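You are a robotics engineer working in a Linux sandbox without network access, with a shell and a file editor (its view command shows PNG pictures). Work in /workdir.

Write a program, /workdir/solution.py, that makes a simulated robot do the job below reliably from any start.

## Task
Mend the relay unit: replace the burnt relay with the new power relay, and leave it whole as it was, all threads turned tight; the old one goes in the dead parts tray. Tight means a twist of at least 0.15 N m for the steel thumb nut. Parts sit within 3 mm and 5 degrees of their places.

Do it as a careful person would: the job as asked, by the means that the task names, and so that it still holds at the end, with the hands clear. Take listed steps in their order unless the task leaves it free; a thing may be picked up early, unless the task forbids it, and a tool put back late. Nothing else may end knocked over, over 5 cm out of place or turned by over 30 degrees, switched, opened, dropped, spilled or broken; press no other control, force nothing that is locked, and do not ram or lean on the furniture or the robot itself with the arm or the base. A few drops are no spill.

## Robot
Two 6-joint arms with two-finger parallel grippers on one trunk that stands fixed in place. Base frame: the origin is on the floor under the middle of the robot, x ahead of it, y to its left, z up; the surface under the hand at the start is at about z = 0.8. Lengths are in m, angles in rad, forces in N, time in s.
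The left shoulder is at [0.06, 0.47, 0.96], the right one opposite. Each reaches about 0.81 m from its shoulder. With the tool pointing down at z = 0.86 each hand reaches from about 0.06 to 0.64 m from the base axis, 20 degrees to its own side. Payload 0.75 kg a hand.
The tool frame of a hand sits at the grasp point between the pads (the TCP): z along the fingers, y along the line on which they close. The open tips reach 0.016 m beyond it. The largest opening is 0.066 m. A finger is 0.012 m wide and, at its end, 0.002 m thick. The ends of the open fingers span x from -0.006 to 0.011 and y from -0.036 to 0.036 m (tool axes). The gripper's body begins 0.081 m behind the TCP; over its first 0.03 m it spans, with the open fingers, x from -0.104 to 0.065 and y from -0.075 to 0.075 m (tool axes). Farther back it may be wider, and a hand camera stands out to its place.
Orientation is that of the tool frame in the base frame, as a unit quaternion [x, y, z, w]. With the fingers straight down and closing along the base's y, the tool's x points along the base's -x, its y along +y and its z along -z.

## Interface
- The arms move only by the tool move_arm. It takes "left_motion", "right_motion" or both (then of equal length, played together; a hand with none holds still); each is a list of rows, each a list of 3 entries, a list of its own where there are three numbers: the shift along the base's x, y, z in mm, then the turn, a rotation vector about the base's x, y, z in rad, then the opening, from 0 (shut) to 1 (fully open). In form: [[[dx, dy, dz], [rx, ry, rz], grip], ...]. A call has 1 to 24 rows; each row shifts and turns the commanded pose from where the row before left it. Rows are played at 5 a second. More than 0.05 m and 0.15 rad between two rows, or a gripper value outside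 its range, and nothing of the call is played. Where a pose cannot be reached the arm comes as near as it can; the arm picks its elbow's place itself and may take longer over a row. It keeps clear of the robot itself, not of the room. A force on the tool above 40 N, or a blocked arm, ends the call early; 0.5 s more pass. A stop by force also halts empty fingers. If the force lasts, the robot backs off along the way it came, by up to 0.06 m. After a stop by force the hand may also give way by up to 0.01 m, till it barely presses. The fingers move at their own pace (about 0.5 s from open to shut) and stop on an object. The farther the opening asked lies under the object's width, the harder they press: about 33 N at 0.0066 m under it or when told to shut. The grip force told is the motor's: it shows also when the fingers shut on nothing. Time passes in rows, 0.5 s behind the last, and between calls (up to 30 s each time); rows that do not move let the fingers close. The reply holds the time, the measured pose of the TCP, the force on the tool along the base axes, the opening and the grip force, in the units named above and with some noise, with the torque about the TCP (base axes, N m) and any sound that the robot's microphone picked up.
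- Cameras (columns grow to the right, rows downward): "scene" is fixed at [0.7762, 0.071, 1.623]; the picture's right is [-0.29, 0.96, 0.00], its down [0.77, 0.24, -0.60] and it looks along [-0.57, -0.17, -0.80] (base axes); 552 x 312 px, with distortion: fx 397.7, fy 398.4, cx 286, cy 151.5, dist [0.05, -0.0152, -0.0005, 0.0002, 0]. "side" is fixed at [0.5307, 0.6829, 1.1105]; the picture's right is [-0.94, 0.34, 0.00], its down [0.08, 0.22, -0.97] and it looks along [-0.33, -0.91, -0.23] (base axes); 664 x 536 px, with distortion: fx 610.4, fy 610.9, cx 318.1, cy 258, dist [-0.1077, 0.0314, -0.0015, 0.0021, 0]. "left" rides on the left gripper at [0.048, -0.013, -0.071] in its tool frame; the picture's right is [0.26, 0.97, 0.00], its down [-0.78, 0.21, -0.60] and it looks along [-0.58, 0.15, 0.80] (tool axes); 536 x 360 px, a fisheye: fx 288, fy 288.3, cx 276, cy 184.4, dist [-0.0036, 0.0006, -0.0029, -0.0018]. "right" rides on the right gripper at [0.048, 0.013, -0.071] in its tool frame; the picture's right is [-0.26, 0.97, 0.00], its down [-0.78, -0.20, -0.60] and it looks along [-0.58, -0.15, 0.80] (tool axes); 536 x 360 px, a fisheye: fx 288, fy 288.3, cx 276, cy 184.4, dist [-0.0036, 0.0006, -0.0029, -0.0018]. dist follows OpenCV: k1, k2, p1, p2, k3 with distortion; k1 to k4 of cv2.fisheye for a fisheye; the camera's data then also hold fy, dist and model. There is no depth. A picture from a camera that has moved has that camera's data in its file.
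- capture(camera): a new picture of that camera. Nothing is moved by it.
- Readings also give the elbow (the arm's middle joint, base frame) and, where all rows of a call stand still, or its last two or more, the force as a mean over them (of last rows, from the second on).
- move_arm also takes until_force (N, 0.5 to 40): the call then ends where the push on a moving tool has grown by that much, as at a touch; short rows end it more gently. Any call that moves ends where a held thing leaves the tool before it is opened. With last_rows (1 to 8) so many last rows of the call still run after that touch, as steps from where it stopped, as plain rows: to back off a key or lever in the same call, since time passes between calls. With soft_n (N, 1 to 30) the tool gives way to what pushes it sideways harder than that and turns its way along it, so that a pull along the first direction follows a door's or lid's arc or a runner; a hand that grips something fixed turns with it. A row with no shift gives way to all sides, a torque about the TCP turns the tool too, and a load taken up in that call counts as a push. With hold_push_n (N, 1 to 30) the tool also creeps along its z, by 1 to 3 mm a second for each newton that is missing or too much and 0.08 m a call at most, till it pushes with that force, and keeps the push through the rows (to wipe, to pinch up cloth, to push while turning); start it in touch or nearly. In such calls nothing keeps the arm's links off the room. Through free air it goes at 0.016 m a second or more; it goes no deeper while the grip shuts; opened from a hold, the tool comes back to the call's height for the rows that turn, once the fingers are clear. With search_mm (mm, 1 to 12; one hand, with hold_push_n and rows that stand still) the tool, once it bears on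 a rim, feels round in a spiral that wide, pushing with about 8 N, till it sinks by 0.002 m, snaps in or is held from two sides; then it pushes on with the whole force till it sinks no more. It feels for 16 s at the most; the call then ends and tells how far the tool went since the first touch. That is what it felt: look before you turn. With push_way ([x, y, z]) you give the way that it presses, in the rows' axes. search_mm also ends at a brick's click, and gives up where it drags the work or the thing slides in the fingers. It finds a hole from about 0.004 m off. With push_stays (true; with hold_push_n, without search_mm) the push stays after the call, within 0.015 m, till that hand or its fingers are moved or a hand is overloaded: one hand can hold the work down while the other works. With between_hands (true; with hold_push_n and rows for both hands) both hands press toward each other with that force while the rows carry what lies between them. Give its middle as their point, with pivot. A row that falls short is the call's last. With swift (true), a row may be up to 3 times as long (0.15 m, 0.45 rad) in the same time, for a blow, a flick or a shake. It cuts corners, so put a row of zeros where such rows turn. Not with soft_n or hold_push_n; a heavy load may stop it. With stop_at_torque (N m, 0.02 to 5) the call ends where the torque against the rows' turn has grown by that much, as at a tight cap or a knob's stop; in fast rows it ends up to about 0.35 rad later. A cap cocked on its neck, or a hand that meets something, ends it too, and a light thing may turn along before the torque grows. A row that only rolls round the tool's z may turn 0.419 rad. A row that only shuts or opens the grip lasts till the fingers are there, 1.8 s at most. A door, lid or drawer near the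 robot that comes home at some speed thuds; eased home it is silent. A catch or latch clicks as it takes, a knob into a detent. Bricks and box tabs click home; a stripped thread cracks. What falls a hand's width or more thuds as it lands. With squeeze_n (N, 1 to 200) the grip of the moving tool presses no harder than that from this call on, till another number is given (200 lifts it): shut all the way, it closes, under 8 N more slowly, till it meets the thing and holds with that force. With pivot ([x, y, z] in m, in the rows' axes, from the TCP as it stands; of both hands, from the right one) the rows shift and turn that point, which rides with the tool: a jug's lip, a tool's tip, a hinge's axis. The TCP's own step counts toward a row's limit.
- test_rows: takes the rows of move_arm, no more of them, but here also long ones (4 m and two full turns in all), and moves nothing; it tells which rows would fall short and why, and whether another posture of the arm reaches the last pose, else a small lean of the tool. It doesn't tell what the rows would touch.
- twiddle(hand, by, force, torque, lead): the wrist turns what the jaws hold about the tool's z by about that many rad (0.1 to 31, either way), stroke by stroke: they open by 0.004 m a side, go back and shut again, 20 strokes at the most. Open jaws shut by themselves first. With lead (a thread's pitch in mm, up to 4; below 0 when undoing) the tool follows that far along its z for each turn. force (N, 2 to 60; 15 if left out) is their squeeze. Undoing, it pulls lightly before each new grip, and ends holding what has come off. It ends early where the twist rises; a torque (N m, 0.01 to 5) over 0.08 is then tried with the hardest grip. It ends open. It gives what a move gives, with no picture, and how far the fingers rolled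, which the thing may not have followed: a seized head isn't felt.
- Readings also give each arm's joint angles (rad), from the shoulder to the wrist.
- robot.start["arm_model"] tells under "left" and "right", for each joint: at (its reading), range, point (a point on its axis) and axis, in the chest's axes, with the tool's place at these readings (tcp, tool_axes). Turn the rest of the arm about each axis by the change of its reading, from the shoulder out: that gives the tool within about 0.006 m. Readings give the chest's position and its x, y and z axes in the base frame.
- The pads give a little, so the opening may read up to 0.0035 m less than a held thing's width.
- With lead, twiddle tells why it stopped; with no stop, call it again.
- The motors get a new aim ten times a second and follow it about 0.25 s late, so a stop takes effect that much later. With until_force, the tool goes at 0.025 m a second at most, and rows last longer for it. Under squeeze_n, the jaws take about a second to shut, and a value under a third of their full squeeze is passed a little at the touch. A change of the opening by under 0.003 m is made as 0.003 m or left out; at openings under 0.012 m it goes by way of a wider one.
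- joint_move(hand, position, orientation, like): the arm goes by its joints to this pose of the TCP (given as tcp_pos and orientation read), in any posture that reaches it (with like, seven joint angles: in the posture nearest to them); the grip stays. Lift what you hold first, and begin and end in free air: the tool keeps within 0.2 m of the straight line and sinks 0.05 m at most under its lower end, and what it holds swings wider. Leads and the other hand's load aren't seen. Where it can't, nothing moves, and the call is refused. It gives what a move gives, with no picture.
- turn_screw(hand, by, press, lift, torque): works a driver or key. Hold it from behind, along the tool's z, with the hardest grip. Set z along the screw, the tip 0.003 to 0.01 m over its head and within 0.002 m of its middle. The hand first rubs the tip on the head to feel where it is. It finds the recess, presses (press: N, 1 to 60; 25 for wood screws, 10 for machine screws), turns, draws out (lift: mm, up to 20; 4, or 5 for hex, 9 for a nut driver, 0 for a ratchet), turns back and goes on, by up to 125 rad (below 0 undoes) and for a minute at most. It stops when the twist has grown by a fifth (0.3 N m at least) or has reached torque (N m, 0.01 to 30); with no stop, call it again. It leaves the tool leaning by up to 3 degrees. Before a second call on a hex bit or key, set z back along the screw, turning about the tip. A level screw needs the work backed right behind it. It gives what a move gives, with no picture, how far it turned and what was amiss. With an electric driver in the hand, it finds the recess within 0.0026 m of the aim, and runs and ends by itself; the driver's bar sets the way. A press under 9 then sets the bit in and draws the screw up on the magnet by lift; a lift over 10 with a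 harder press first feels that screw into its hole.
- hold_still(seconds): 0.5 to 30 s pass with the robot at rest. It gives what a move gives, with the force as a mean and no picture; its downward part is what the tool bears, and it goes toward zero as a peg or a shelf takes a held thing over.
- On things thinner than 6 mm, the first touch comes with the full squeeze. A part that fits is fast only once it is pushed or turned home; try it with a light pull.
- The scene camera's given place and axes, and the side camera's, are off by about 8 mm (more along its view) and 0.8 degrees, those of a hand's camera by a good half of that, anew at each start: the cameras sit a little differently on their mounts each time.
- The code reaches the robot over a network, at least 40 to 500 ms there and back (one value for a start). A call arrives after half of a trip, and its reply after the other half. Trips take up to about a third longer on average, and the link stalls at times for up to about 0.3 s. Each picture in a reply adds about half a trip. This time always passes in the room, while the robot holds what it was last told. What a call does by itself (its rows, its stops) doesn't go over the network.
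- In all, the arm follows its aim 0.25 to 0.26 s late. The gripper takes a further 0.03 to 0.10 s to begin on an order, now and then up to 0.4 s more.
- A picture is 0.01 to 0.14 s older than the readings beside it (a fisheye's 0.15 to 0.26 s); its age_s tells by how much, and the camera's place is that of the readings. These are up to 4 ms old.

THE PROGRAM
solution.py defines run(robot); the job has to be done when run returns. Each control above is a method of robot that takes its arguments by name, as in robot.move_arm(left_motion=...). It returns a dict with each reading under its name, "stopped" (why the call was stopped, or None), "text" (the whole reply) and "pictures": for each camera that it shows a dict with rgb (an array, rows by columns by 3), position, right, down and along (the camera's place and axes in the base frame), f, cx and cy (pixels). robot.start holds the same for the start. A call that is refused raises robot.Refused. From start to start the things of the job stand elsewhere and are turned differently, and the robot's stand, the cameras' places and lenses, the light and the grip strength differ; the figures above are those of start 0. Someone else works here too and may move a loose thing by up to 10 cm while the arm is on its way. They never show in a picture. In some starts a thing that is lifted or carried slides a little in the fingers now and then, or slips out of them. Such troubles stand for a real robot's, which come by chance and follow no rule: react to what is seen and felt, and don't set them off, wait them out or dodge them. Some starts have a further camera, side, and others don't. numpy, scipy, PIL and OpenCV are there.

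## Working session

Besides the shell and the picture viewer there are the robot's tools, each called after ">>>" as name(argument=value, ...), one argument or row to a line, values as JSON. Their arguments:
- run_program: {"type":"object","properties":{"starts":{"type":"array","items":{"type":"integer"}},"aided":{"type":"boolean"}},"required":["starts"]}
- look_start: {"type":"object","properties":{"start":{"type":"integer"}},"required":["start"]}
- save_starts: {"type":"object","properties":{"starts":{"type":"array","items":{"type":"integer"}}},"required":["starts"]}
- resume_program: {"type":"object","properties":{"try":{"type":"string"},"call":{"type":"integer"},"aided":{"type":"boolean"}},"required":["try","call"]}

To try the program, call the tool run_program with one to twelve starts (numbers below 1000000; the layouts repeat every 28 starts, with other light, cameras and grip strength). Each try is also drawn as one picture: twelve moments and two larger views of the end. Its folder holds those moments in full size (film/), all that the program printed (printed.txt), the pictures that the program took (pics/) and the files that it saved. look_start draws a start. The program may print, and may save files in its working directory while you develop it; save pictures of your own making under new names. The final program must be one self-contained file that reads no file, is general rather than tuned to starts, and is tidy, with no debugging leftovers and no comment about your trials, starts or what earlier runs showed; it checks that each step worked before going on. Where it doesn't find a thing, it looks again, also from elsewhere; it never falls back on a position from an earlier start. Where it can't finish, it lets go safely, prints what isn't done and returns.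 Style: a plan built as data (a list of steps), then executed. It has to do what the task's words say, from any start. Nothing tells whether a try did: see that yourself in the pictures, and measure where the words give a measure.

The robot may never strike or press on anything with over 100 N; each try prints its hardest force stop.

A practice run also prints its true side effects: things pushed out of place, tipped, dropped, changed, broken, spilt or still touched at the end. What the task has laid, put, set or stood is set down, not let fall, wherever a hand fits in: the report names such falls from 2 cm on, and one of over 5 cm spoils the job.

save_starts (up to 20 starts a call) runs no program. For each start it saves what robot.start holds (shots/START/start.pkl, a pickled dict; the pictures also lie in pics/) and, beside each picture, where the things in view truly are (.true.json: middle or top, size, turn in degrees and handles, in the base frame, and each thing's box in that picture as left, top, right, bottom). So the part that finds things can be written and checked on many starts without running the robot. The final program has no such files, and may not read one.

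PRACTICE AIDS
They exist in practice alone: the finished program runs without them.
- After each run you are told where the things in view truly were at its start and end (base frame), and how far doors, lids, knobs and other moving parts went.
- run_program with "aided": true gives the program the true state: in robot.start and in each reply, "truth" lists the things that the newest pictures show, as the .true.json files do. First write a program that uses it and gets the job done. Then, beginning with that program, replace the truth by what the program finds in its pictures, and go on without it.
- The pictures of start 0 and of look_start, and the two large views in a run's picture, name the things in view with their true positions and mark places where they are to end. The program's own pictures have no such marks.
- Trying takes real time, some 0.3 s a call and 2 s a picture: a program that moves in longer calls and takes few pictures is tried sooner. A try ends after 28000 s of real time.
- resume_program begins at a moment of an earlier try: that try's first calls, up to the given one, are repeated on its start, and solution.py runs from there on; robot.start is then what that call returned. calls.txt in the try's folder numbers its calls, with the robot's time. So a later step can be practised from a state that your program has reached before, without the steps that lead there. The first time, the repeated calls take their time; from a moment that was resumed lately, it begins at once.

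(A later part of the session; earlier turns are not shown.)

View /workdir/v/a.png

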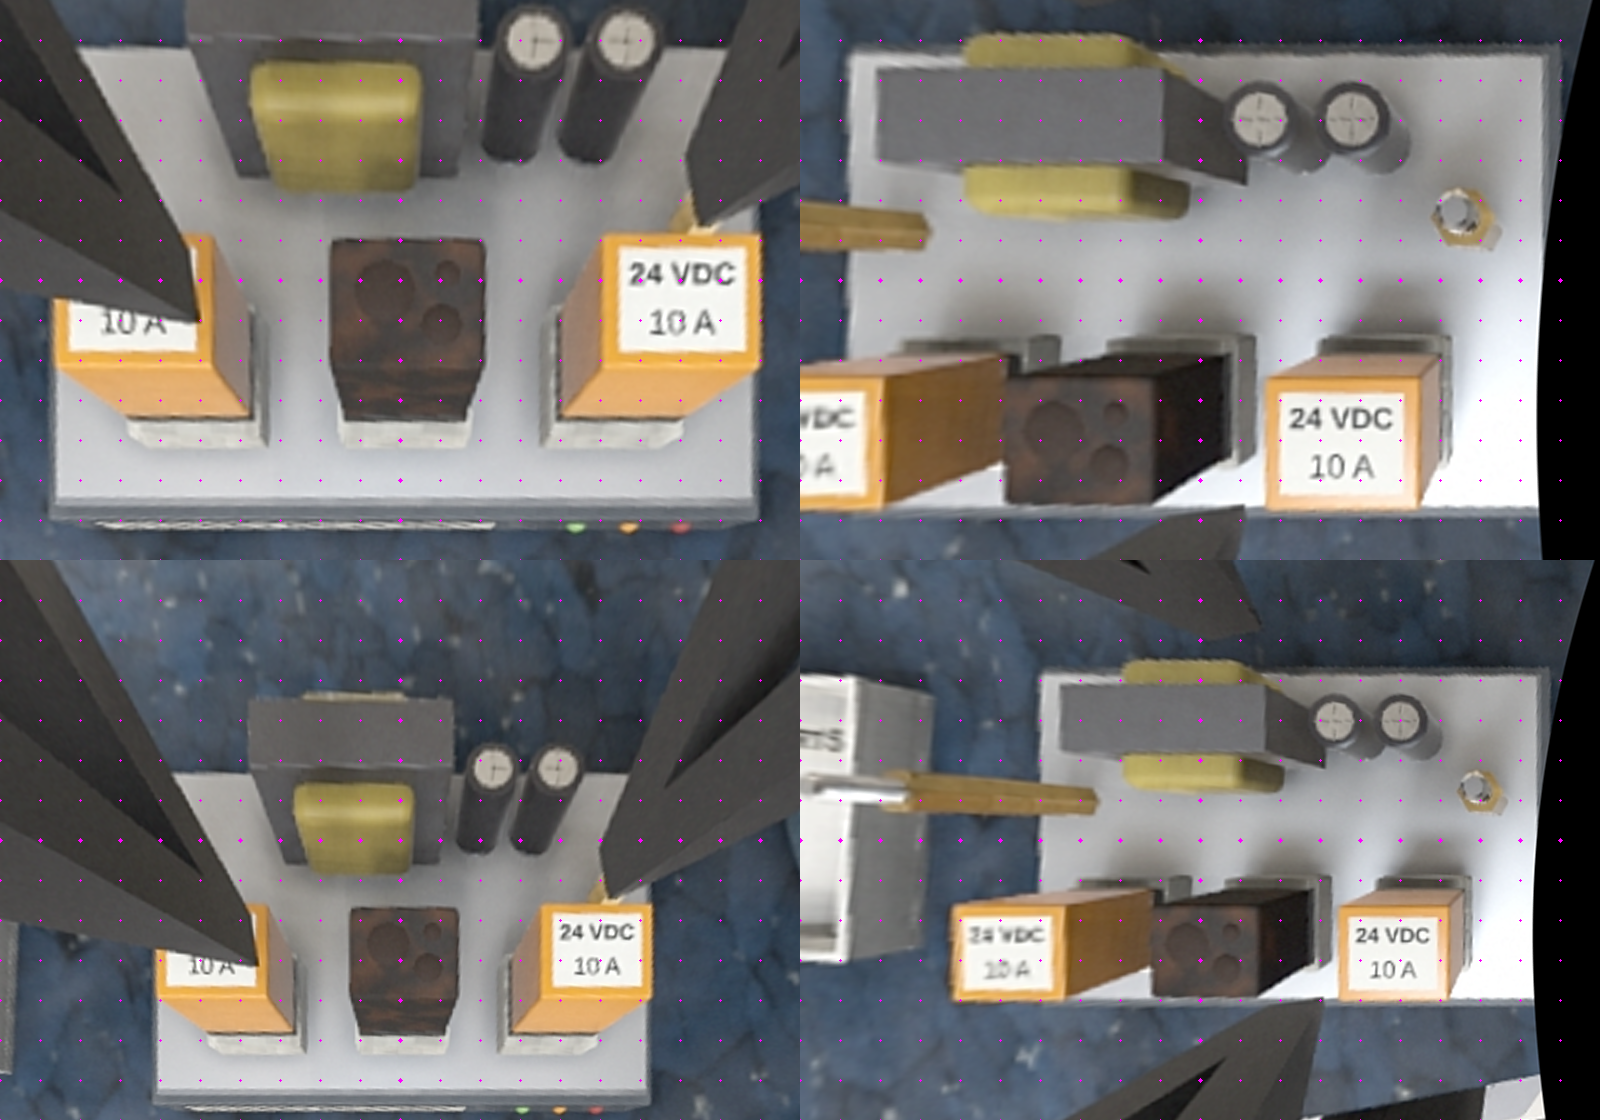

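```bash
cd /workdir && ls && cat mk.sh && cat src/a_geom.py src/b_vision.py
```

```text
__pycache__
dev
grid.py
lay.py
lay2.py
mk.sh
mont.py
mont2.py
pics
runs
shots
solution.py
src
start0
v
#!/bin/bash
cd /workdir; cat src/[a-y]_*.py dev/dbg.py "$@" > solution.py; python3 -m py_compile solution.py
"""Mends the relay unit: nuts off, cover off, relays swapped, cover on, nuts tight."""
import cv2
import numpy as np
from scipy.ndimage import map_coordinates
from scipy.optimize import least_squares
from scipy.spatial.transform import Rotation

MM = 0.001
BENCH = 0.8
HANDS = ("right", "left")
UP = np.array([0.0, 0.0, 1.0])
DOWN = np.diag([-1.0, 1.0, -1.0])
inv = np.linalg.inv
norm = np.linalg.norm


class Trouble(Exception):
    """A step did not work."""


# ---------------------------------------------------------------- geometry

def rot(vector):
    return Rotation.from_rotvec(vector).as_matrix()


def rotvec(R):
    return Rotation.from_matrix(R).as_rotvec()


def spin(angle):
    return rot(UP * angle)


def pose(R=np.eye(3), p=(0, 0, 0)):
    T = np.eye(4)
    T[:3, :3], T[:3, 3] = R, p
    return T


def shift(x=0.0, y=0.0, z=0.0):
    return pose(p=(x, y, z))


def apply(T, points):
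    return np.asarray(points, float) @ T[:3, :3].T + T[:3, 3]


def unit(v):
    return v / (norm(v, axis=-1, keepdims=True) + 1e-12)


def wrap(angle, period=2 * np.pi):
    return (angle + period / 2) % period - period / 2


def heading(T):
    return np.arctan2(T[1, 0], T[0, 0])


def gap(A, B):
    """Shift and turn, in base axes, that lead from pose A to pose B."""
    return np.r_[B[:3, 3] - A[:3, 3], rotvec(B[:3, :3] @ A[:3, :3].T)]


def moved(T, step):
    return pose(rot(step[3:]) @ T[:3, :3], T[:3, 3] + step[:3])


# ---------------------------------------------------------------- pictures

def camera_pose(data):
    axes = np.array([data["right"], data["down"], data["along"]]).T
    return pose(rot(rotvec(axes)), data["position"])


class Picture:
    """A picture with its lens; `pose` is the camera's place in the base frame."""

    def __init__(self, data):
        self.rgb = data["rgb"]
        self.size = np.array(self.rgb.shape[1::-1])
        self.focal = np.array([data["f"], data.get("fy", data["f"])])
        self.centre = np.array([data["cx"], data["cy"]])
        self.dist = np.array(data.get("dist", np.zeros(5)), float)
        self.fisheye = data.get("model") == "fisheye"
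        self.smooth = cv2.GaussianBlur(self.rgb.astype(np.float32), (0, 0), 0.6)
        self.pose = camera_pose(data)
        self.hidden = np.zeros(self.rgb.shape[:2], bool)

    def project(self, points):
        """Pixels of points given in the camera's frame."""
        k, xy, z = self.dist, points[..., :2], points[..., 2:]
        if self.fisheye:
            r = norm(xy, axis=-1, keepdims=True) + 1e-12
            t = np.minimum(np.arctan2(r, z), 1.45)
            s = t * t
            flat = xy / r * t * (1 + s * (k[0] + s * (k[1] + s * (k[2] + s * k[3]))))
        else:
            flat = np.clip(xy / np.maximum(z, 1e-3), -1.2, 1.2)
            s = (flat * flat).sum(-1, keepdims=True)
            skew = 2 * (flat @ k[[3, 2]])[..., None]
            flat = flat * (1 + s * (k[0] + s * (k[1] + s * k[4])) + skew) + s * k[[3, 2]]
        return flat * self.focal + self.centre

    def pixels(self, points):
        """Pixels of points given in the base frame."""
        return self.project(apply(inv(self.pose), points))

    def rays(self, pixels):
        """Directions of pixels, in the camera's frame."""
        flat = ((np.reshape(pixels, (-1, 2)) - self.centre) / self.focal)[:, None]
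        lens = cv2.fisheye if self.fisheye else cv2
        flat = lens.undistortPoints(flat, np.eye(3), self.dist)[:, 0]
        return unit(np.c_[flat, np.ones(len(flat))])

    def on_level(self, pixels, z):
        """Where these pixels meet the level plane at height z."""
        rays, eye = self.rays(pixels) @ self.pose[:3, :3].T, self.pose[:3, 3]
        return eye + rays * (z - eye[2]) / np.minimum(rays[:, 2:], -0.02)

    def inside(self, pixels, margin=4):
        ok = ((pixels > margin) & (pixels < self.size - 1 - margin)).all(-1)
        return ok & ~self.pick(self.hidden, pixels)

    def pick(self, image, pixels):
        index = np.clip(np.rint(pixels).astype(int), 0, self.size - 1)
        return image[index[..., 1], index[..., 0]]

    def colours(self, pixels):
        where = [pixels[..., 1], pixels[..., 0]]
        return np.stack([map_coordinates(self.smooth[..., c], where, order=1, mode="nearest")
                         for c in range(3)], -1)

    def edges(self, pixels, normals, reach):
        """Offset and strength of the likeliest edge along each normal."""
        offsets = np.arange(-reach - 1, reach + 1.01, 0.5)
        lines = pixels[:, None] + normals[:, None] * offsets[:, None]
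        across = (normals[:, ::-1] * [-1, 1])[:, None]
        profile = sum(self.colours(lines + across * a) for a in (-1, 0, 1)) / 3
        slope = norm(profile[:, 2:] - profile[:, :-2], axis=2)
        before, here, after, offsets = slope[:, :-2], slope[:, 1:-1], slope[:, 2:], offsets[2:-2]
        merit = np.sqrt(here) * np.exp(-0.5 * (offsets / (0.8 * reach)) ** 2)
        merit *= (here >= before) & (here >= after)
        best = np.arange(len(pixels)), merit.argmax(1)
        bend = np.minimum(before[best] - 2 * here[best] + after[best], -1e-6)
        fine = np.clip(0.25 * (before[best] - after[best]) / bend, -0.5, 0.5)
        return offsets[best[1]] + fine, here[best] * (merit[best] > 0)

    def silhouette(self, points):
        """Mask of the convex body with these outline points (camera frame)."""
        mask = np.zeros(self.rgb.shape[:2], np.uint8)
        hull = cv2.convexHull(np.rint(self.project(points)).astype(np.int32))
        return cv2.fillConvexPoly(mask, hull, 1)

    def tint(self, name):
        """Mask of the pixels of one of the job's colours."""
        r, g, b = cv2.GaussianBlur(self.smooth, (0, 0), 0.8).transpose(2, 0, 1) + 3
        if name == "green":
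            return (g > 1.04 * r) & (g > 1.08 * b) & (g > 25)
        raise KeyError(name)


def grown(mask, radius):
    disc = cv2.getStructuringElement(cv2.MORPH_ELLIPSE, (2 * radius + 1,) * 2)
    return cv2.dilate(mask.astype(np.uint8), disc) > 0


# ---------------------------------------------------------------- shapes

class Shape:
    """Edge points and convex solids of a thing, in its own frame; drawn in mm."""

    def __init__(self, step=3.0):
        self.step = step
        self.points, self.ways, self.solids = np.zeros((0, 3)), np.zeros((0, 3)), []

    def add(self, points, ways):
        self.points = np.vstack([self.points, points * MM])
        self.ways = np.vstack([self.ways, unit(ways)])
        return self

    def line(self, a, b):
        a, way = np.array(a, float), np.subtract(b, a)
        trim = min(1 / norm(way), 0.25)
        shares = np.linspace(trim, 1 - trim, max(2, int(norm(way) / self.step)))[:, None]
        return self.add(a + shares * way, way + 0 * shares)

    def loop(self, corners):
        for i, corner in enumerate(corners):
            self.line(corners[i - 1], corner)
        return self

    def rect(self, x0, x1, y0, y1, z):
        return self.loop([(x0, y0, z), (x1, y0, z), (x1, y1, z), (x0, y1, z)])

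    def ring(self, x, y, z, radius):
        count = max(12, int(2 * np.pi * radius / min(self.step, 2)))
        a = np.linspace(0, 2 * np.pi, count, endpoint=False)
        spokes = np.c_[np.cos(a), np.sin(a), 0 * a]
        return self.add([x, y, z] + radius * spokes, np.cross(UP, spokes))

    def block(self, x0, x1, y0, y1, z0, z1):
        limits = np.array([x1, y1, z1, -x0, -y0, -z0]) * MM
        self.solids.append((np.vstack([np.eye(3), -np.eye(3)]), limits))
        return self

    def drum(self, x, y, z0, z1, radius):
        a = np.linspace(0, 2 * np.pi, 16, endpoint=False)
        spokes = np.c_[np.cos(a), np.sin(a), 0 * a]
        limits = np.r_[spokes[:, :2] @ [x, y] + radius, z1, -z0] * MM
        self.solids.append((np.vstack([spokes, UP, -UP]), limits))
        return self

    def box(self, x0, x1, y0, y1, z0, z1):
        for x in (x0, x1):
            for y in (y0, y1):
                self.line((x, y, z0), (x, y, z1))
        self.rect(x0, x1, y0, y1, z0).rect(x0, x1, y0, y1, z1)
        return self.block(x0, x1, y0, y1, z0, z1)

    def seen_from(self, eye):
        seen = np.ones(len(self.points), bool)
        for normals, limits in self.solids:
            room = limits - 0.4 * MM - self.points @ normals.T
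            pace = (eye - self.points) @ normals.T
            share = room / np.where(np.abs(pace) < 1e-12, 1e-12, pace)
            enter, leave = np.where(pace < 0, share, 0), np.where(pace >= 0, share, 1)
            seen &= np.maximum(enter.max(1), 0) >= np.minimum(leave.min(1), 1)
        return seen


def outline(picture, shape, T):
    """Visible edge points of a shape at pose T (camera frame): index, pixel, normal."""
    points = apply(T, shape.points)
    pixels = picture.project(points)
    along = picture.project(points + shape.ways @ T[:3, :3].T * 1e-4) - pixels
    seen = np.flatnonzero(shape.seen_from(inv(T)[:3, 3]) & picture.inside(pixels))
    return seen, pixels[seen], unit(along[seen, ::-1] * [1, -1])


class Fit:
    """A shape's pose fitted to the edges in one or more pictures.

    `views` pairs each picture with its camera's pose in the frame of `guess`;
    `spread` tells how far the guess may be off: shifts, then turns, in the shape's axes.
    """

    def __init__(self, shape, views, guess, spread, reaches=(8, 5, 3, 2, 2)):
        self.pose, self.score, self.count = guess, 0.0, 0
        middle = shift(*shape.points.mean(0))
        prior = 0.25 / np.square(spread)
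        for reach in reaches:
            marks = []
            for picture, camera in views:
                seen, pixels, normals = outline(picture, shape, inv(camera) @ self.pose)
                offsets, strength = picture.edges(pixels, normals, reach)
                marks.append((picture, inv(camera), shape.points[seen], normals,
                              pixels + normals * offsets[:, None], np.clip(strength / 8 - 0.4, 0, 1)))
            trust = np.concatenate([mark[5] for mark in marks])
            if len(trust) < 8:
                return
            for turn in range(4):
                misses, J = map(np.concatenate, zip(*[self.misses(middle, *m[:5]) for m in marks]))
                weights = trust / (1 + (misses / max(0.45 * reach * 0.7 ** turn, 0.5)) ** 2) ** 2
                off = gap(np.eye(4), inv(guess @ middle) @ self.pose @ middle)
                self.information = J.T @ (J * weights[:, None]) + np.diag(prior)
                step = -np.linalg.solve(self.information, J.T @ (weights * misses) + prior * off)
                self.pose = self.pose @ middle @ moved(np.eye(4), step) @ inv(middle)
        self.good = (np.abs(misses) < 1) & (trust > 0.3)
        self.score, self.count = self.good.mean(), self.good.sum()

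    def misses(self, middle, picture, to_camera, points, normals, marks):
        T = to_camera @ self.pose
        seen = apply(T, points)
        pixels = picture.project(seen)
        slopes = np.stack([((picture.project(seen + axis * 1e-5) - pixels) * normals).sum(1) / 1e-5
                           for axis in T[:3, :3].T], 1)
        J = np.c_[slopes, np.cross(points - middle[:3, 3], slopes)]
        return ((pixels - marks) * normals).sum(1), J


def finger_edges(width):
    """The sharp edges of both fingers that the hand's camera sees, in the tool frame."""
    shape = Shape(2.0)
    for side in (-1, 1):
        y, flip = side * width / MM / 2, np.array([1, side, 1])
        near, far = np.array([9.13, y, 16.1]), np.array([-1.37, y, 15.9])
        shape.line(near, far)
        shape.line(near, near + 27 * flip * [0.174, 0.513, -1])
        shape.line(far, far + 37 * flip * [-0.353, 0.096, -1])
    return shape


def finger_mask(picture, mount, width, margin):
    """The pixels that the fingers cover."""
    mask = 0
    for side in (-1, 1):
        rings = [[(x, side * (y + width / MM / 2), z) for x in xs for y in ys] for xs, ys, z in (
            ((-2, 9.5), (0, 2), 16), ((-17, 17), (0, 22), -25), ((-33, 25), (0, 45), -66))]
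        for corners in (rings[0] + rings[1], rings[1] + rings[2]):
            corners = np.array(corners) * MM
            shares = np.linspace(0, 1, 6)[:, None, None, None]
            hull = (corners[:, None] * shares + corners * (1 - shares)).reshape(-1, 3)
            mask = mask | picture.silhouette(apply(inv(mount), hull))
    return grown(mask, margin)


def find_mount(shots, mount):
    """Where the camera sits on its hand, from the fingers in its pictures."""
    shapes = [finger_edges(shot.width) for shot in shots]
    for span, step, blur in ((18, 2.0, 3.0), (3, 0.75, 1.2)):
        ticks = np.arange(-span, span + 0.01, step) * MM
        tries = np.stack(np.meshgrid(ticks, ticks, ticks), -1).reshape(-1, 3)
        merit = 0
        for shot, shape in zip(shots, shapes):
            grey = np.log(cv2.GaussianBlur(shot.smooth.mean(2), (0, 0), blur) + 15)
            slopes = np.dstack([cv2.Sobel(grey, cv2.CV_32F, 1, 0), cv2.Sobel(grey, cv2.CV_32F, 0, 1)])
            seen, _, normals = outline(shot, shape, inv(mount))
            points = apply(inv(mount), shape.points[seen[::2]]) - (tries @ mount[:3, :3])[:, None]
            across = (shot.pick(slopes, shot.project(points)) * normals[::2]).sum(-1)
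            merit = merit + np.minimum(np.abs(across) * blur, 1.5).sum(1)
        mount = shift(*tries[merit.argmax()]) @ mount
    views = [(shot, mount) for shot in shots]
    fit = Fit(shapes[0], views, np.eye(4), [0.003] * 3 + [0.003] * 3, (4, 3, 2, 2))
    return inv(fit.pose) @ mount, fit.score


STUDS = [(-70, 12), (70, 12)]


def cover_shape(nuts):
    """The cover on its base, with a nut on each of these studs."""
    shape = Shape().box(-90, 90, -60, 60, 24, 85).rect(-22, 22, -50, -38, 85.2)
    shape.block(-22, 22, -6, 6, 85, 105).block(-90, 90, -60, 60, 0, 25)
    for x, y in nuts:
        shape.ring(x, y, 99.9, 11.6).ring(x, y, 99.9, 3.2).drum(x, y, 85, 100, 11.6)
    return shape


def align_cover(picture, T):
    """Shifts a rough pose of the cover (camera frame) onto the green in the picture."""
    green = np.where(picture.hidden, 0, picture.tint("green") * 2 - 1).astype(np.float32)[::2, ::2]
    hull, best = Shape(10).box(-90, 90, -60, 60, 24, 85).points, (-np.inf,)
    for scale in (0.92, 0.96, 1, 1.04, 1.08):
        for turn in (-0.14, -0.07, 0, 0.07, 0.14):
            guess = pose(T[:3, :3] @ spin(turn), T[:3, 3] * scale)
            mask = np.zeros(np.add(green.shape, 80), np.uint8)
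            corners = np.rint(picture.project(apply(guess, hull)) / 2 + 40).astype(np.int32)
            cv2.fillConvexPoly(mask, cv2.convexHull(corners), 1)
            match = cv2.matchTemplate(mask.astype(np.float32), green, cv2.TM_CCORR)
            _, merit, _, place = cv2.minMaxLoc(match)
            if merit > best[0]:
                best = merit, guess, 80 - 2 * np.array(place)
    _, guess, pixels = best
    middle = apply(guess, [0, 0, 0.085])
    ray = picture.rays(picture.project(middle) + pixels)[0]
    return pose(rot(np.cross(unit(middle), ray))) @ guess
```

```bash
cd /workdir && cat src/c_arm.py src/d_cal.py dev/dbg.py dev/lib.py dev/truth.py
```

```text
# ---------------------------------------------------------------- arms

class Arm:
    """One arm, moved by true poses: joint offsets and friction are made up for."""

    JOINTS = [0, 1, 3, 4, 5, 6]
    SLACK = np.array([4.0, 0.0, 8.0, 3.6, 3.2, 4.0]) * 1e-3

    def __init__(self, link, hand):
        self.link, self.hand = link, hand
        start = link.reply
        model = start["arm_model"][hand]
        chest = np.array(start["chest position"])
        self.zero = np.array(model["at"])[self.JOINTS]
        self.points = np.array(model["point"])[self.JOINTS] + chest
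        self.axes = unit(np.array(model["axis"])[self.JOINTS])
        self.limits = np.array(model["range"])[self.JOINTS]
        self.home = pose(rot(rotvec(np.array(model["tool_axes"]).T)), model["tcp"] + chest)
        self.shoulder = self.points[1]
        self.offsets = np.zeros(6)
        self.lag = np.zeros(6)
        self.grip = 1.0
        self.axis = self.read_pose()[:3, 2]
        self.read_mount = inv(self.read_pose()) @ camera_pose(start["pictures"][hand])
        self.mount = self.read_mount.copy()

    def read(self, name):
        return np.array(self.link.reply[self.hand + "_" + name])

    def read_pose(self):
        return pose(Rotation.from_quat(self.read("orientation")).as_matrix(), self.read("tcp_pos"))

    @property
    def width(self):
        return float(self.read("gripper_width"))

    def chain(self, q):
        """Tool pose and Jacobian at these joint angles."""
        T, points, axes = np.eye(4), np.zeros((6, 3)), np.zeros((6, 3))
        for j, R in enumerate(rot(self.axes * (q - self.zero)[:, None])):
            points[j], axes[j] = apply(T, self.points[j]), T[:3, :3] @ self.axes[j]
            T = T @ pose(R, self.points[j] - R @ self.points[j])
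        T = T @ self.home
        return T, np.c_[np.cross(axes, T[:3, 3] - points), axes].T

    def solve(self, T, q):
        """Joint angles near q for a tool pose, and what they fall short by."""
        for _ in range(40):
            now, J = self.chain(q)
            error = gap(now, T)
            if np.abs(error).max() < 1e-5:
                break
            step = np.linalg.solve(J.T @ J + 1e-5 * np.eye(6), J.T @ error)
            q = q + step * min(1.0, 0.4 / np.abs(step).max())
        return q, np.abs(error).max()

    def joints(self, read_pose=None):
        seed = self.read("joint angles")[self.JOINTS]
        return self.solve(self.read_pose() if read_pose is None else read_pose, seed)[0]

    @property
    def tool(self):
        return self.chain(self.joints() + self.offsets)[0]

    def slack(self, T):
        """Half the dead band of each joint; the shoulder's grows with its load."""
        slack = self.SLACK.copy()
        slack[1] = 0.0013 + 0.0215 * norm((T[:3, 3] - self.shoulder)[:2])
        return slack

    def follow(self, goal, step=0.025, **options):
        """Moves once along the straight line to a true pose."""
        q = self.joints()
        start = self.chain(q + self.offsets)[0]
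        way = gap(start, goal)
        count = int(max(norm(way[:3]) / step, norm(way[3:]) / 0.11)) + 1
        lag, aims = self.lag, [q + self.lag]
        for share in np.arange(1, count + 1) / count:
            T = moved(start, way * share)
            last, q = q, self.solve(T, q + self.offsets)[0] - self.offsets
            lag = np.clip(lag + 10 * (q - last), -self.slack(T), self.slack(T))
            aims.append(q + lag)
        poses = [self.chain(aim)[0] for aim in aims]
        steps = [gap(a, b) for a, b in zip(poses, poses[1:])]
        steps[-1:] = [steps[-1] * 0.65, steps[-1] * 0.35] if count > 1 else steps[-1:]
        reply = self.play(steps + [np.zeros(6)], **options)
        self.note_lag(lag, q - self.joints(), self.slack(goal))
        return reply

    def slide(self, way, step=0.025, **options):
        """Shifts the tool without a turn of its aim, which is the steadier kind of move."""
        q = self.joints()
        T, J = self.chain(q + self.offsets)
        slack, to_joints = self.slack(T), inv(J)[:, :3]
        count = int(norm(way) / step) + 1
        aims = np.outer(np.arange(1, count + 1) / count, way)
        wanted = aims.copy()
        for _ in range(200):
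            lags = self.lag + aims @ to_joints.T
            aims += 0.3 * (wanted - (lags - np.clip(lags, -slack, slack)) @ J[:3].T)
        steps = np.diff(np.vstack([np.zeros(3), aims, aims[-1]]), axis=0)
        reply = self.play(np.c_[steps, 0 * steps], **options)
        lag = np.clip(lags[-1], -slack, slack)
        self.note_lag(lag, q + lags[-1] - lag - self.joints(), slack)
        return reply

    def note_lag(self, lag, short, slack):
        """Keeps where each joint rests in its dead band; one that was dragged is at the edge."""
        dragged = np.abs(lag) > 0.99 * slack
        self.lag = np.clip(lag + np.where(dragged, 0.2, 1.0) * short, -slack, slack)

    def go(self, goal, within=0.004, **options):
        """Moves to a true pose and corrects until the tool is that near to it."""
        self.follow(goal, **options)
        for _ in range(2):
            if within < 0.004 and norm(gap(self.tool, goal)[3:]) > 0.012:
                self.follow(goal)
        return self.settle(goal[:3, 3], within)

    def settle(self, point, within):
        for _ in range(10):
            way = point - self.tool[:3, 3]
            if norm(way * [1, 1, 0.5]) < within:
                break
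            self.slide(way)
        return norm(point - self.tool[:3, 3])

    def set_grip(self, width, **options):
        self.grip = float(np.clip(width / 0.066, 0, 1))
        return self.play(np.zeros((2, 6)), **options)

    def shoot(self, masked=True):
        """A picture of the hand's camera, with its true place and the fingers masked."""
        shot = Picture(self.link.robot.capture(camera=self.hand)["pictures"][self.hand])
        shot.joints = self.joints(shot.pose @ inv(self.read_mount))
        shot.width = self.width
        return self.place(shot) if masked else shot

    def place(self, shot):
        shot.pose = self.chain(shot.joints + self.offsets)[0] @ self.mount
        shot.hidden = finger_mask(shot, self.mount, shot.width, 4)
        return shot

    def rolls(self, angle, rise=0.0, pace=0.4):
        """Steps that roll the wrist alone, by this angle about the tool's z."""
        count = int(abs(angle) / pace) + 1
        return [np.r_[UP * rise, self.axis * angle] / count] * count

    def find_axis(self, end):
        """Rolls half a turn, up to this wrist angle, to learn the axis of the commanded pose."""
        self.axis = self.read_pose()[:3, 2]
        self.play(self.rolls(end - np.sign(end) * np.pi - self.joints()[5]))
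        before = self.read_pose()[:3, 2]
        self.play(self.rolls(np.sign(end) * np.pi))
        self.axis = unit(self.axis + (self.read_pose()[:3, 2] - before) / 2)

    def play(self, steps, **options):
        rows = []
        for step in steps:
            turn = 0.41 if norm(np.cross(step[3:], self.axis)) < 1e-6 else 0.145
            parts = int(max(norm(step[:3]) / 0.048, norm(step[3:]) / turn)) + 1
            rows += [[(step[:3] / parts / MM).tolist(), (step[3:] / parts).tolist(), self.grip]] * parts
            self.axis = rot(step[3:]) @ self.axis
        for first in range(0, len(rows), 24):
            motion = {self.hand + "_motion": rows[first:first + 24]}
            reply = self.link.call("move_arm", **motion, **options)
            if reply["stopped"]:
                break
        return reply


class Link:
    """The line to the robot; it keeps the newest readings."""

    def __init__(self, robot):
        self.robot, self.reply = robot, robot.start

    def call(self, control, **arguments):
        self.reply = getattr(self.robot, control)(**arguments)
        return self.reply


def calibrate(arm, sightings, anchor, anchor_spread):
    """Fits the joint offsets and the camera's turn to sightings of the standing unit.

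    A sighting is (joint readings, the unit's pose in the camera's frame).
    Returns the unit's pose.
    """
    mount, tips, top = arm.mount, shift(0.004, 0, 0.008), shift(z=0.07)

    def unpack(x):
        return (x[:6], tips @ moved(np.eye(4), x[6:12]) @ inv(tips) @ mount,
                anchor @ pose(spin(x[14]), [x[12], x[13], 0]))

    def misses(x):
        offsets, new_mount, place = unpack(x)
        rows = [gap(place @ top, arm.chain(q + offsets)[0] @ new_mount @ seen @ top)
                / ([0.0007] * 3 + [0.004] * 3) for q, seen in sightings]
        spread = [0.04, 0.015, 0.015, 0.06, 0.03, 0.05] + [0.0003] * 3 + [0.005] * 3
        return np.r_[np.ravel(rows), x / (spread + anchor_spread)]

    x = np.r_[arm.offsets, np.zeros(9)]
    result = least_squares(misses, x, loss="soft_l1", x_scale=0.01, max_nfev=25)
    arm.offsets, arm.mount, place = unpack(result.x)
    return place, np.abs(result.fun[:-15]).reshape(-1, 6).max(1)


# ---- development helpers
import pickle,os
np.set_printoptions(precision=2, suppress=True, linewidth=200)
_f=open('log.txt','a')
def P(*a): print(*a,file=_f); _f.flush()
def draw(pic,shape,T,sc=2,gam=0.7,im=None,col=(0,255,255)):
    if im is None: im=cv2.resize((255*(pic.rgb/255.)**gam).astype(np.uint8),None,fx=sc,fy=sc,interpolation=cv2.INTER_CUBIC)
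    if shape is not None:
        for u in outline(pic,shape,T)[1]: cv2.circle(im,tuple(np.round(((u+0.5)*sc-0.5)*16).astype(int).tolist()),14,col,-1,cv2.LINE_AA,4)
    return im
def save(name,im): cv2.imwrite(name+'.png',np.ascontiguousarray(im[...,::-1]))
def things(r,name): return [t for t in r['truth'] if t['name']==name and 'centre' in t]
def show(A,tag=''):
    r=A.link.reply; h=A.hand
    P(tag,'t',r['time'],'p',A.tool[:3,3]*1000,'F',r[h+'_force'],'T',r[h+'_wrist_torque'],'w',r[h+'_gripper_width'],r[h+'_grip_force'],'roll',r[h+'_joint angles'][6],r['stopped'],extra(r))
def extra(r):
    return [l for l in r['text'].split('\n') if not l.startswith(('time:','left_','right_','chest ','left joints','right joints'))]
def keep(name,**k): pickle.dump(k,open(name+'.pkl','wb'))
def armstate(A): return {k:v for k,v in A.__dict__.items() if k!='link'}
def restore(L,d):
    A=Arm.__new__(Arm); A.__dict__.update(d); A.link=L; return A
import glob,os,pickle,sys
_cwd=os.getcwd(); os.chdir('/tmp')
for f in sorted(glob.glob('/workdir/src/[a-y]_*.py'))+['/workdir/dev/dbg.py']: exec(compile(open(f).read(),f,'exec'))
os.chdir(_cwd)
def pic(path):
    s=Picture.__new__(Picture); s.__dict__.update(pickle.load(open('/workdir/runs/'+path+'.pkl','rb'))['d']); return s
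def sheet(ims,n,f='/workdir/v/a.png'):
    ims=list(ims); H=max(i.shape[0] for i in ims); W=max(i.shape[1] for i in ims)
    ims=[np.pad(i,((0,H-i.shape[0]),(0,W-i.shape[1]),(0,0))) for i in ims]
    while len(ims)%n: ims.append(np.zeros_like(ims[0]))
    cv2.imwrite(f,np.ascontiguousarray(np.vstack([np.hstack(ims[i:i+n]) for i in range(0,len(ims),n)])[...,::-1]))
def ortho(s,T,z,x0,x1,y0,y1,sc=5,gam=0.7,grid=10):
    X,Y=np.meshgrid(np.arange(x0,x1,1/sc),np.arange(y1,y0,-1/sc))
    uv=s.pixels(apply(T,np.stack([X,Y,X*0+z],-1)*MM)).astype(np.float32)
    im=cv2.remap((255*(s.rgb/255.)**gam).astype(np.uint8),uv[...,0],uv[...,1],cv2.INTER_CUBIC)
    if grid:
        for x in range(int(np.ceil(x0/grid))*grid,int(x1),grid):
            for y in range(int(np.ceil(y0/grid))*grid,int(y1),grid): cv2.circle(im,(int((x-x0)*sc),int((y1-y)*sc)),2 if x==0 or y==0 else 1,(255,0,255),-1)
    return im
class Fixed(Shape):
    cnt=None
    def add(self,p,w):
        self.n=getattr(self,'n',[])+[len(p)]; return Shape.add(self,p,w)
    def line(self,a,b):
        if self.cnt is None: return Shape.line(self,a,b)
        a,way=np.array(a,float),np.subtract(b,a); trim=min(1/norm(way),0.25); sh=np.linspace(trim,1-trim,self.cnt[len(getattr(self,'n',[]))])[:,None]
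        return self.add(a+sh*way,way+0*sh)
    def ring(self,x,y,z,r):
        if self.cnt is None: return Shape.ring(self,x,y,z,r)
        a=np.linspace(0,2*np.pi,self.cnt[len(getattr(self,'n',[]))],endpoint=False); sp=np.c_[np.cos(a),np.sin(a),0*a]
        return self.add([x,y,z]+r*sp,np.cross(UP,sp))
def bundle(make,par,obs,step=2,reaches=(6,5,4,3,2,2,2),free=None,prior=2.,spread=[0.001]*3+[0.004]*3):
    """obs: [pic, T(thing in base)]"""
    def mk(p,cnt):
        m=Fixed(step); m.cnt=cnt; make(m,p); return m
    cnt=mk(par,None).n; names=free or list(par); par=dict(par); par0=dict(par); G0=[o[1].copy() for o in obs]
    for reach in reaches:
        m=mk(par,cnt); dP=[(mk({**par,k:par[k]+0.01},cnt).points-m.points)/0.01 for k in names]
        H=np.eye(len(names))*0.1/prior**2; b=H@np.array([par[k]-par0[k] for k in names]); sc=[]
        for o,g in zip(obs,G0):
            s=o[0]; f=Fit(m,[(s,s.pose)],g if reach>3 else o[1],spread,(reach,reach)); o[1]=f.pose; T=inv(s.pose)@f.pose; sc.append(f.score)
            i,px,n=outline(s,m,T); off,st=s.edges(px,n,reach); r,J=f.misses(np.eye(4),s,inv(s.pose),m.points[i],n,px+n*off[:,None])
            w=np.clip(st/8-0.4,0,1)/(1+(r/max(0.35*reach,0.6))**2)**2
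            K=np.stack([(d[i]*J[:,:3]).sum(1) for d in dP],1); W=np.diag(0.25/np.square(spread))
            A=J.T@(J*w[:,None])+W; Bm=J.T@(K*w[:,None]); e=gap(np.eye(4),inv(g)@f.pose)
            H+=K.T@(K*w[:,None])-Bm.T@np.linalg.solve(A,Bm); b+=K.T@(w*r)-Bm.T@np.linalg.solve(A,J.T@(w*r)+W@e)
        x=-np.linalg.solve(H,b)
        for k,v in zip(names,x): par[k]+=v
    sd=0.4*np.sqrt(np.diag(inv(H)))
    print(np.round(sc,2),' '.join('%s=%.2f(%.2f)'%(k,par[k],s_) for k,s_ in zip(names,sd)))
    return par,mk(par,cnt)
import json,pickle,numpy as np
def things(s):
    T={}
    for c in ['scene','right','left','side']:
        try: t=json.load(open(f'/workdir/shots/{s}/pics/000_{c}.true.json'))
        except: continue
        for x in t['things']:
            if 'centre' in x and 'size' in x:
                T.setdefault(x['name'],[])
                if x['centre'] not in [y['centre'] for y in T[x['name']]]: T[x['name']].append(x)
    return T
if __name__=='__main__':
    SR=np.array([.06,-.47]); SL=np.array([.06,.47])
    f=lambda x:'%.3f/%.3f'%(np.linalg.norm(np.array(x['centre'][:2])-SR),np.linalg.norm(np.array(x['centre'][:2])-SL))
    print('R/L  nutL nutR unit relay holder tray')
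    for s in range(28):
        T=things(s); n=sorted(T['steel thumb nut'],key=lambda x:-x['centre'][1])
        print(s,f(n[0]),f(n[1]),f(T['relay unit'][0]),f(T['power relay'][0])[:5],f(T['relay holder'][0])[:5],f(T['dead parts tray'][0]) if 'dead parts tray' in T else '',T['relay unit'][0]['yaw'])
```

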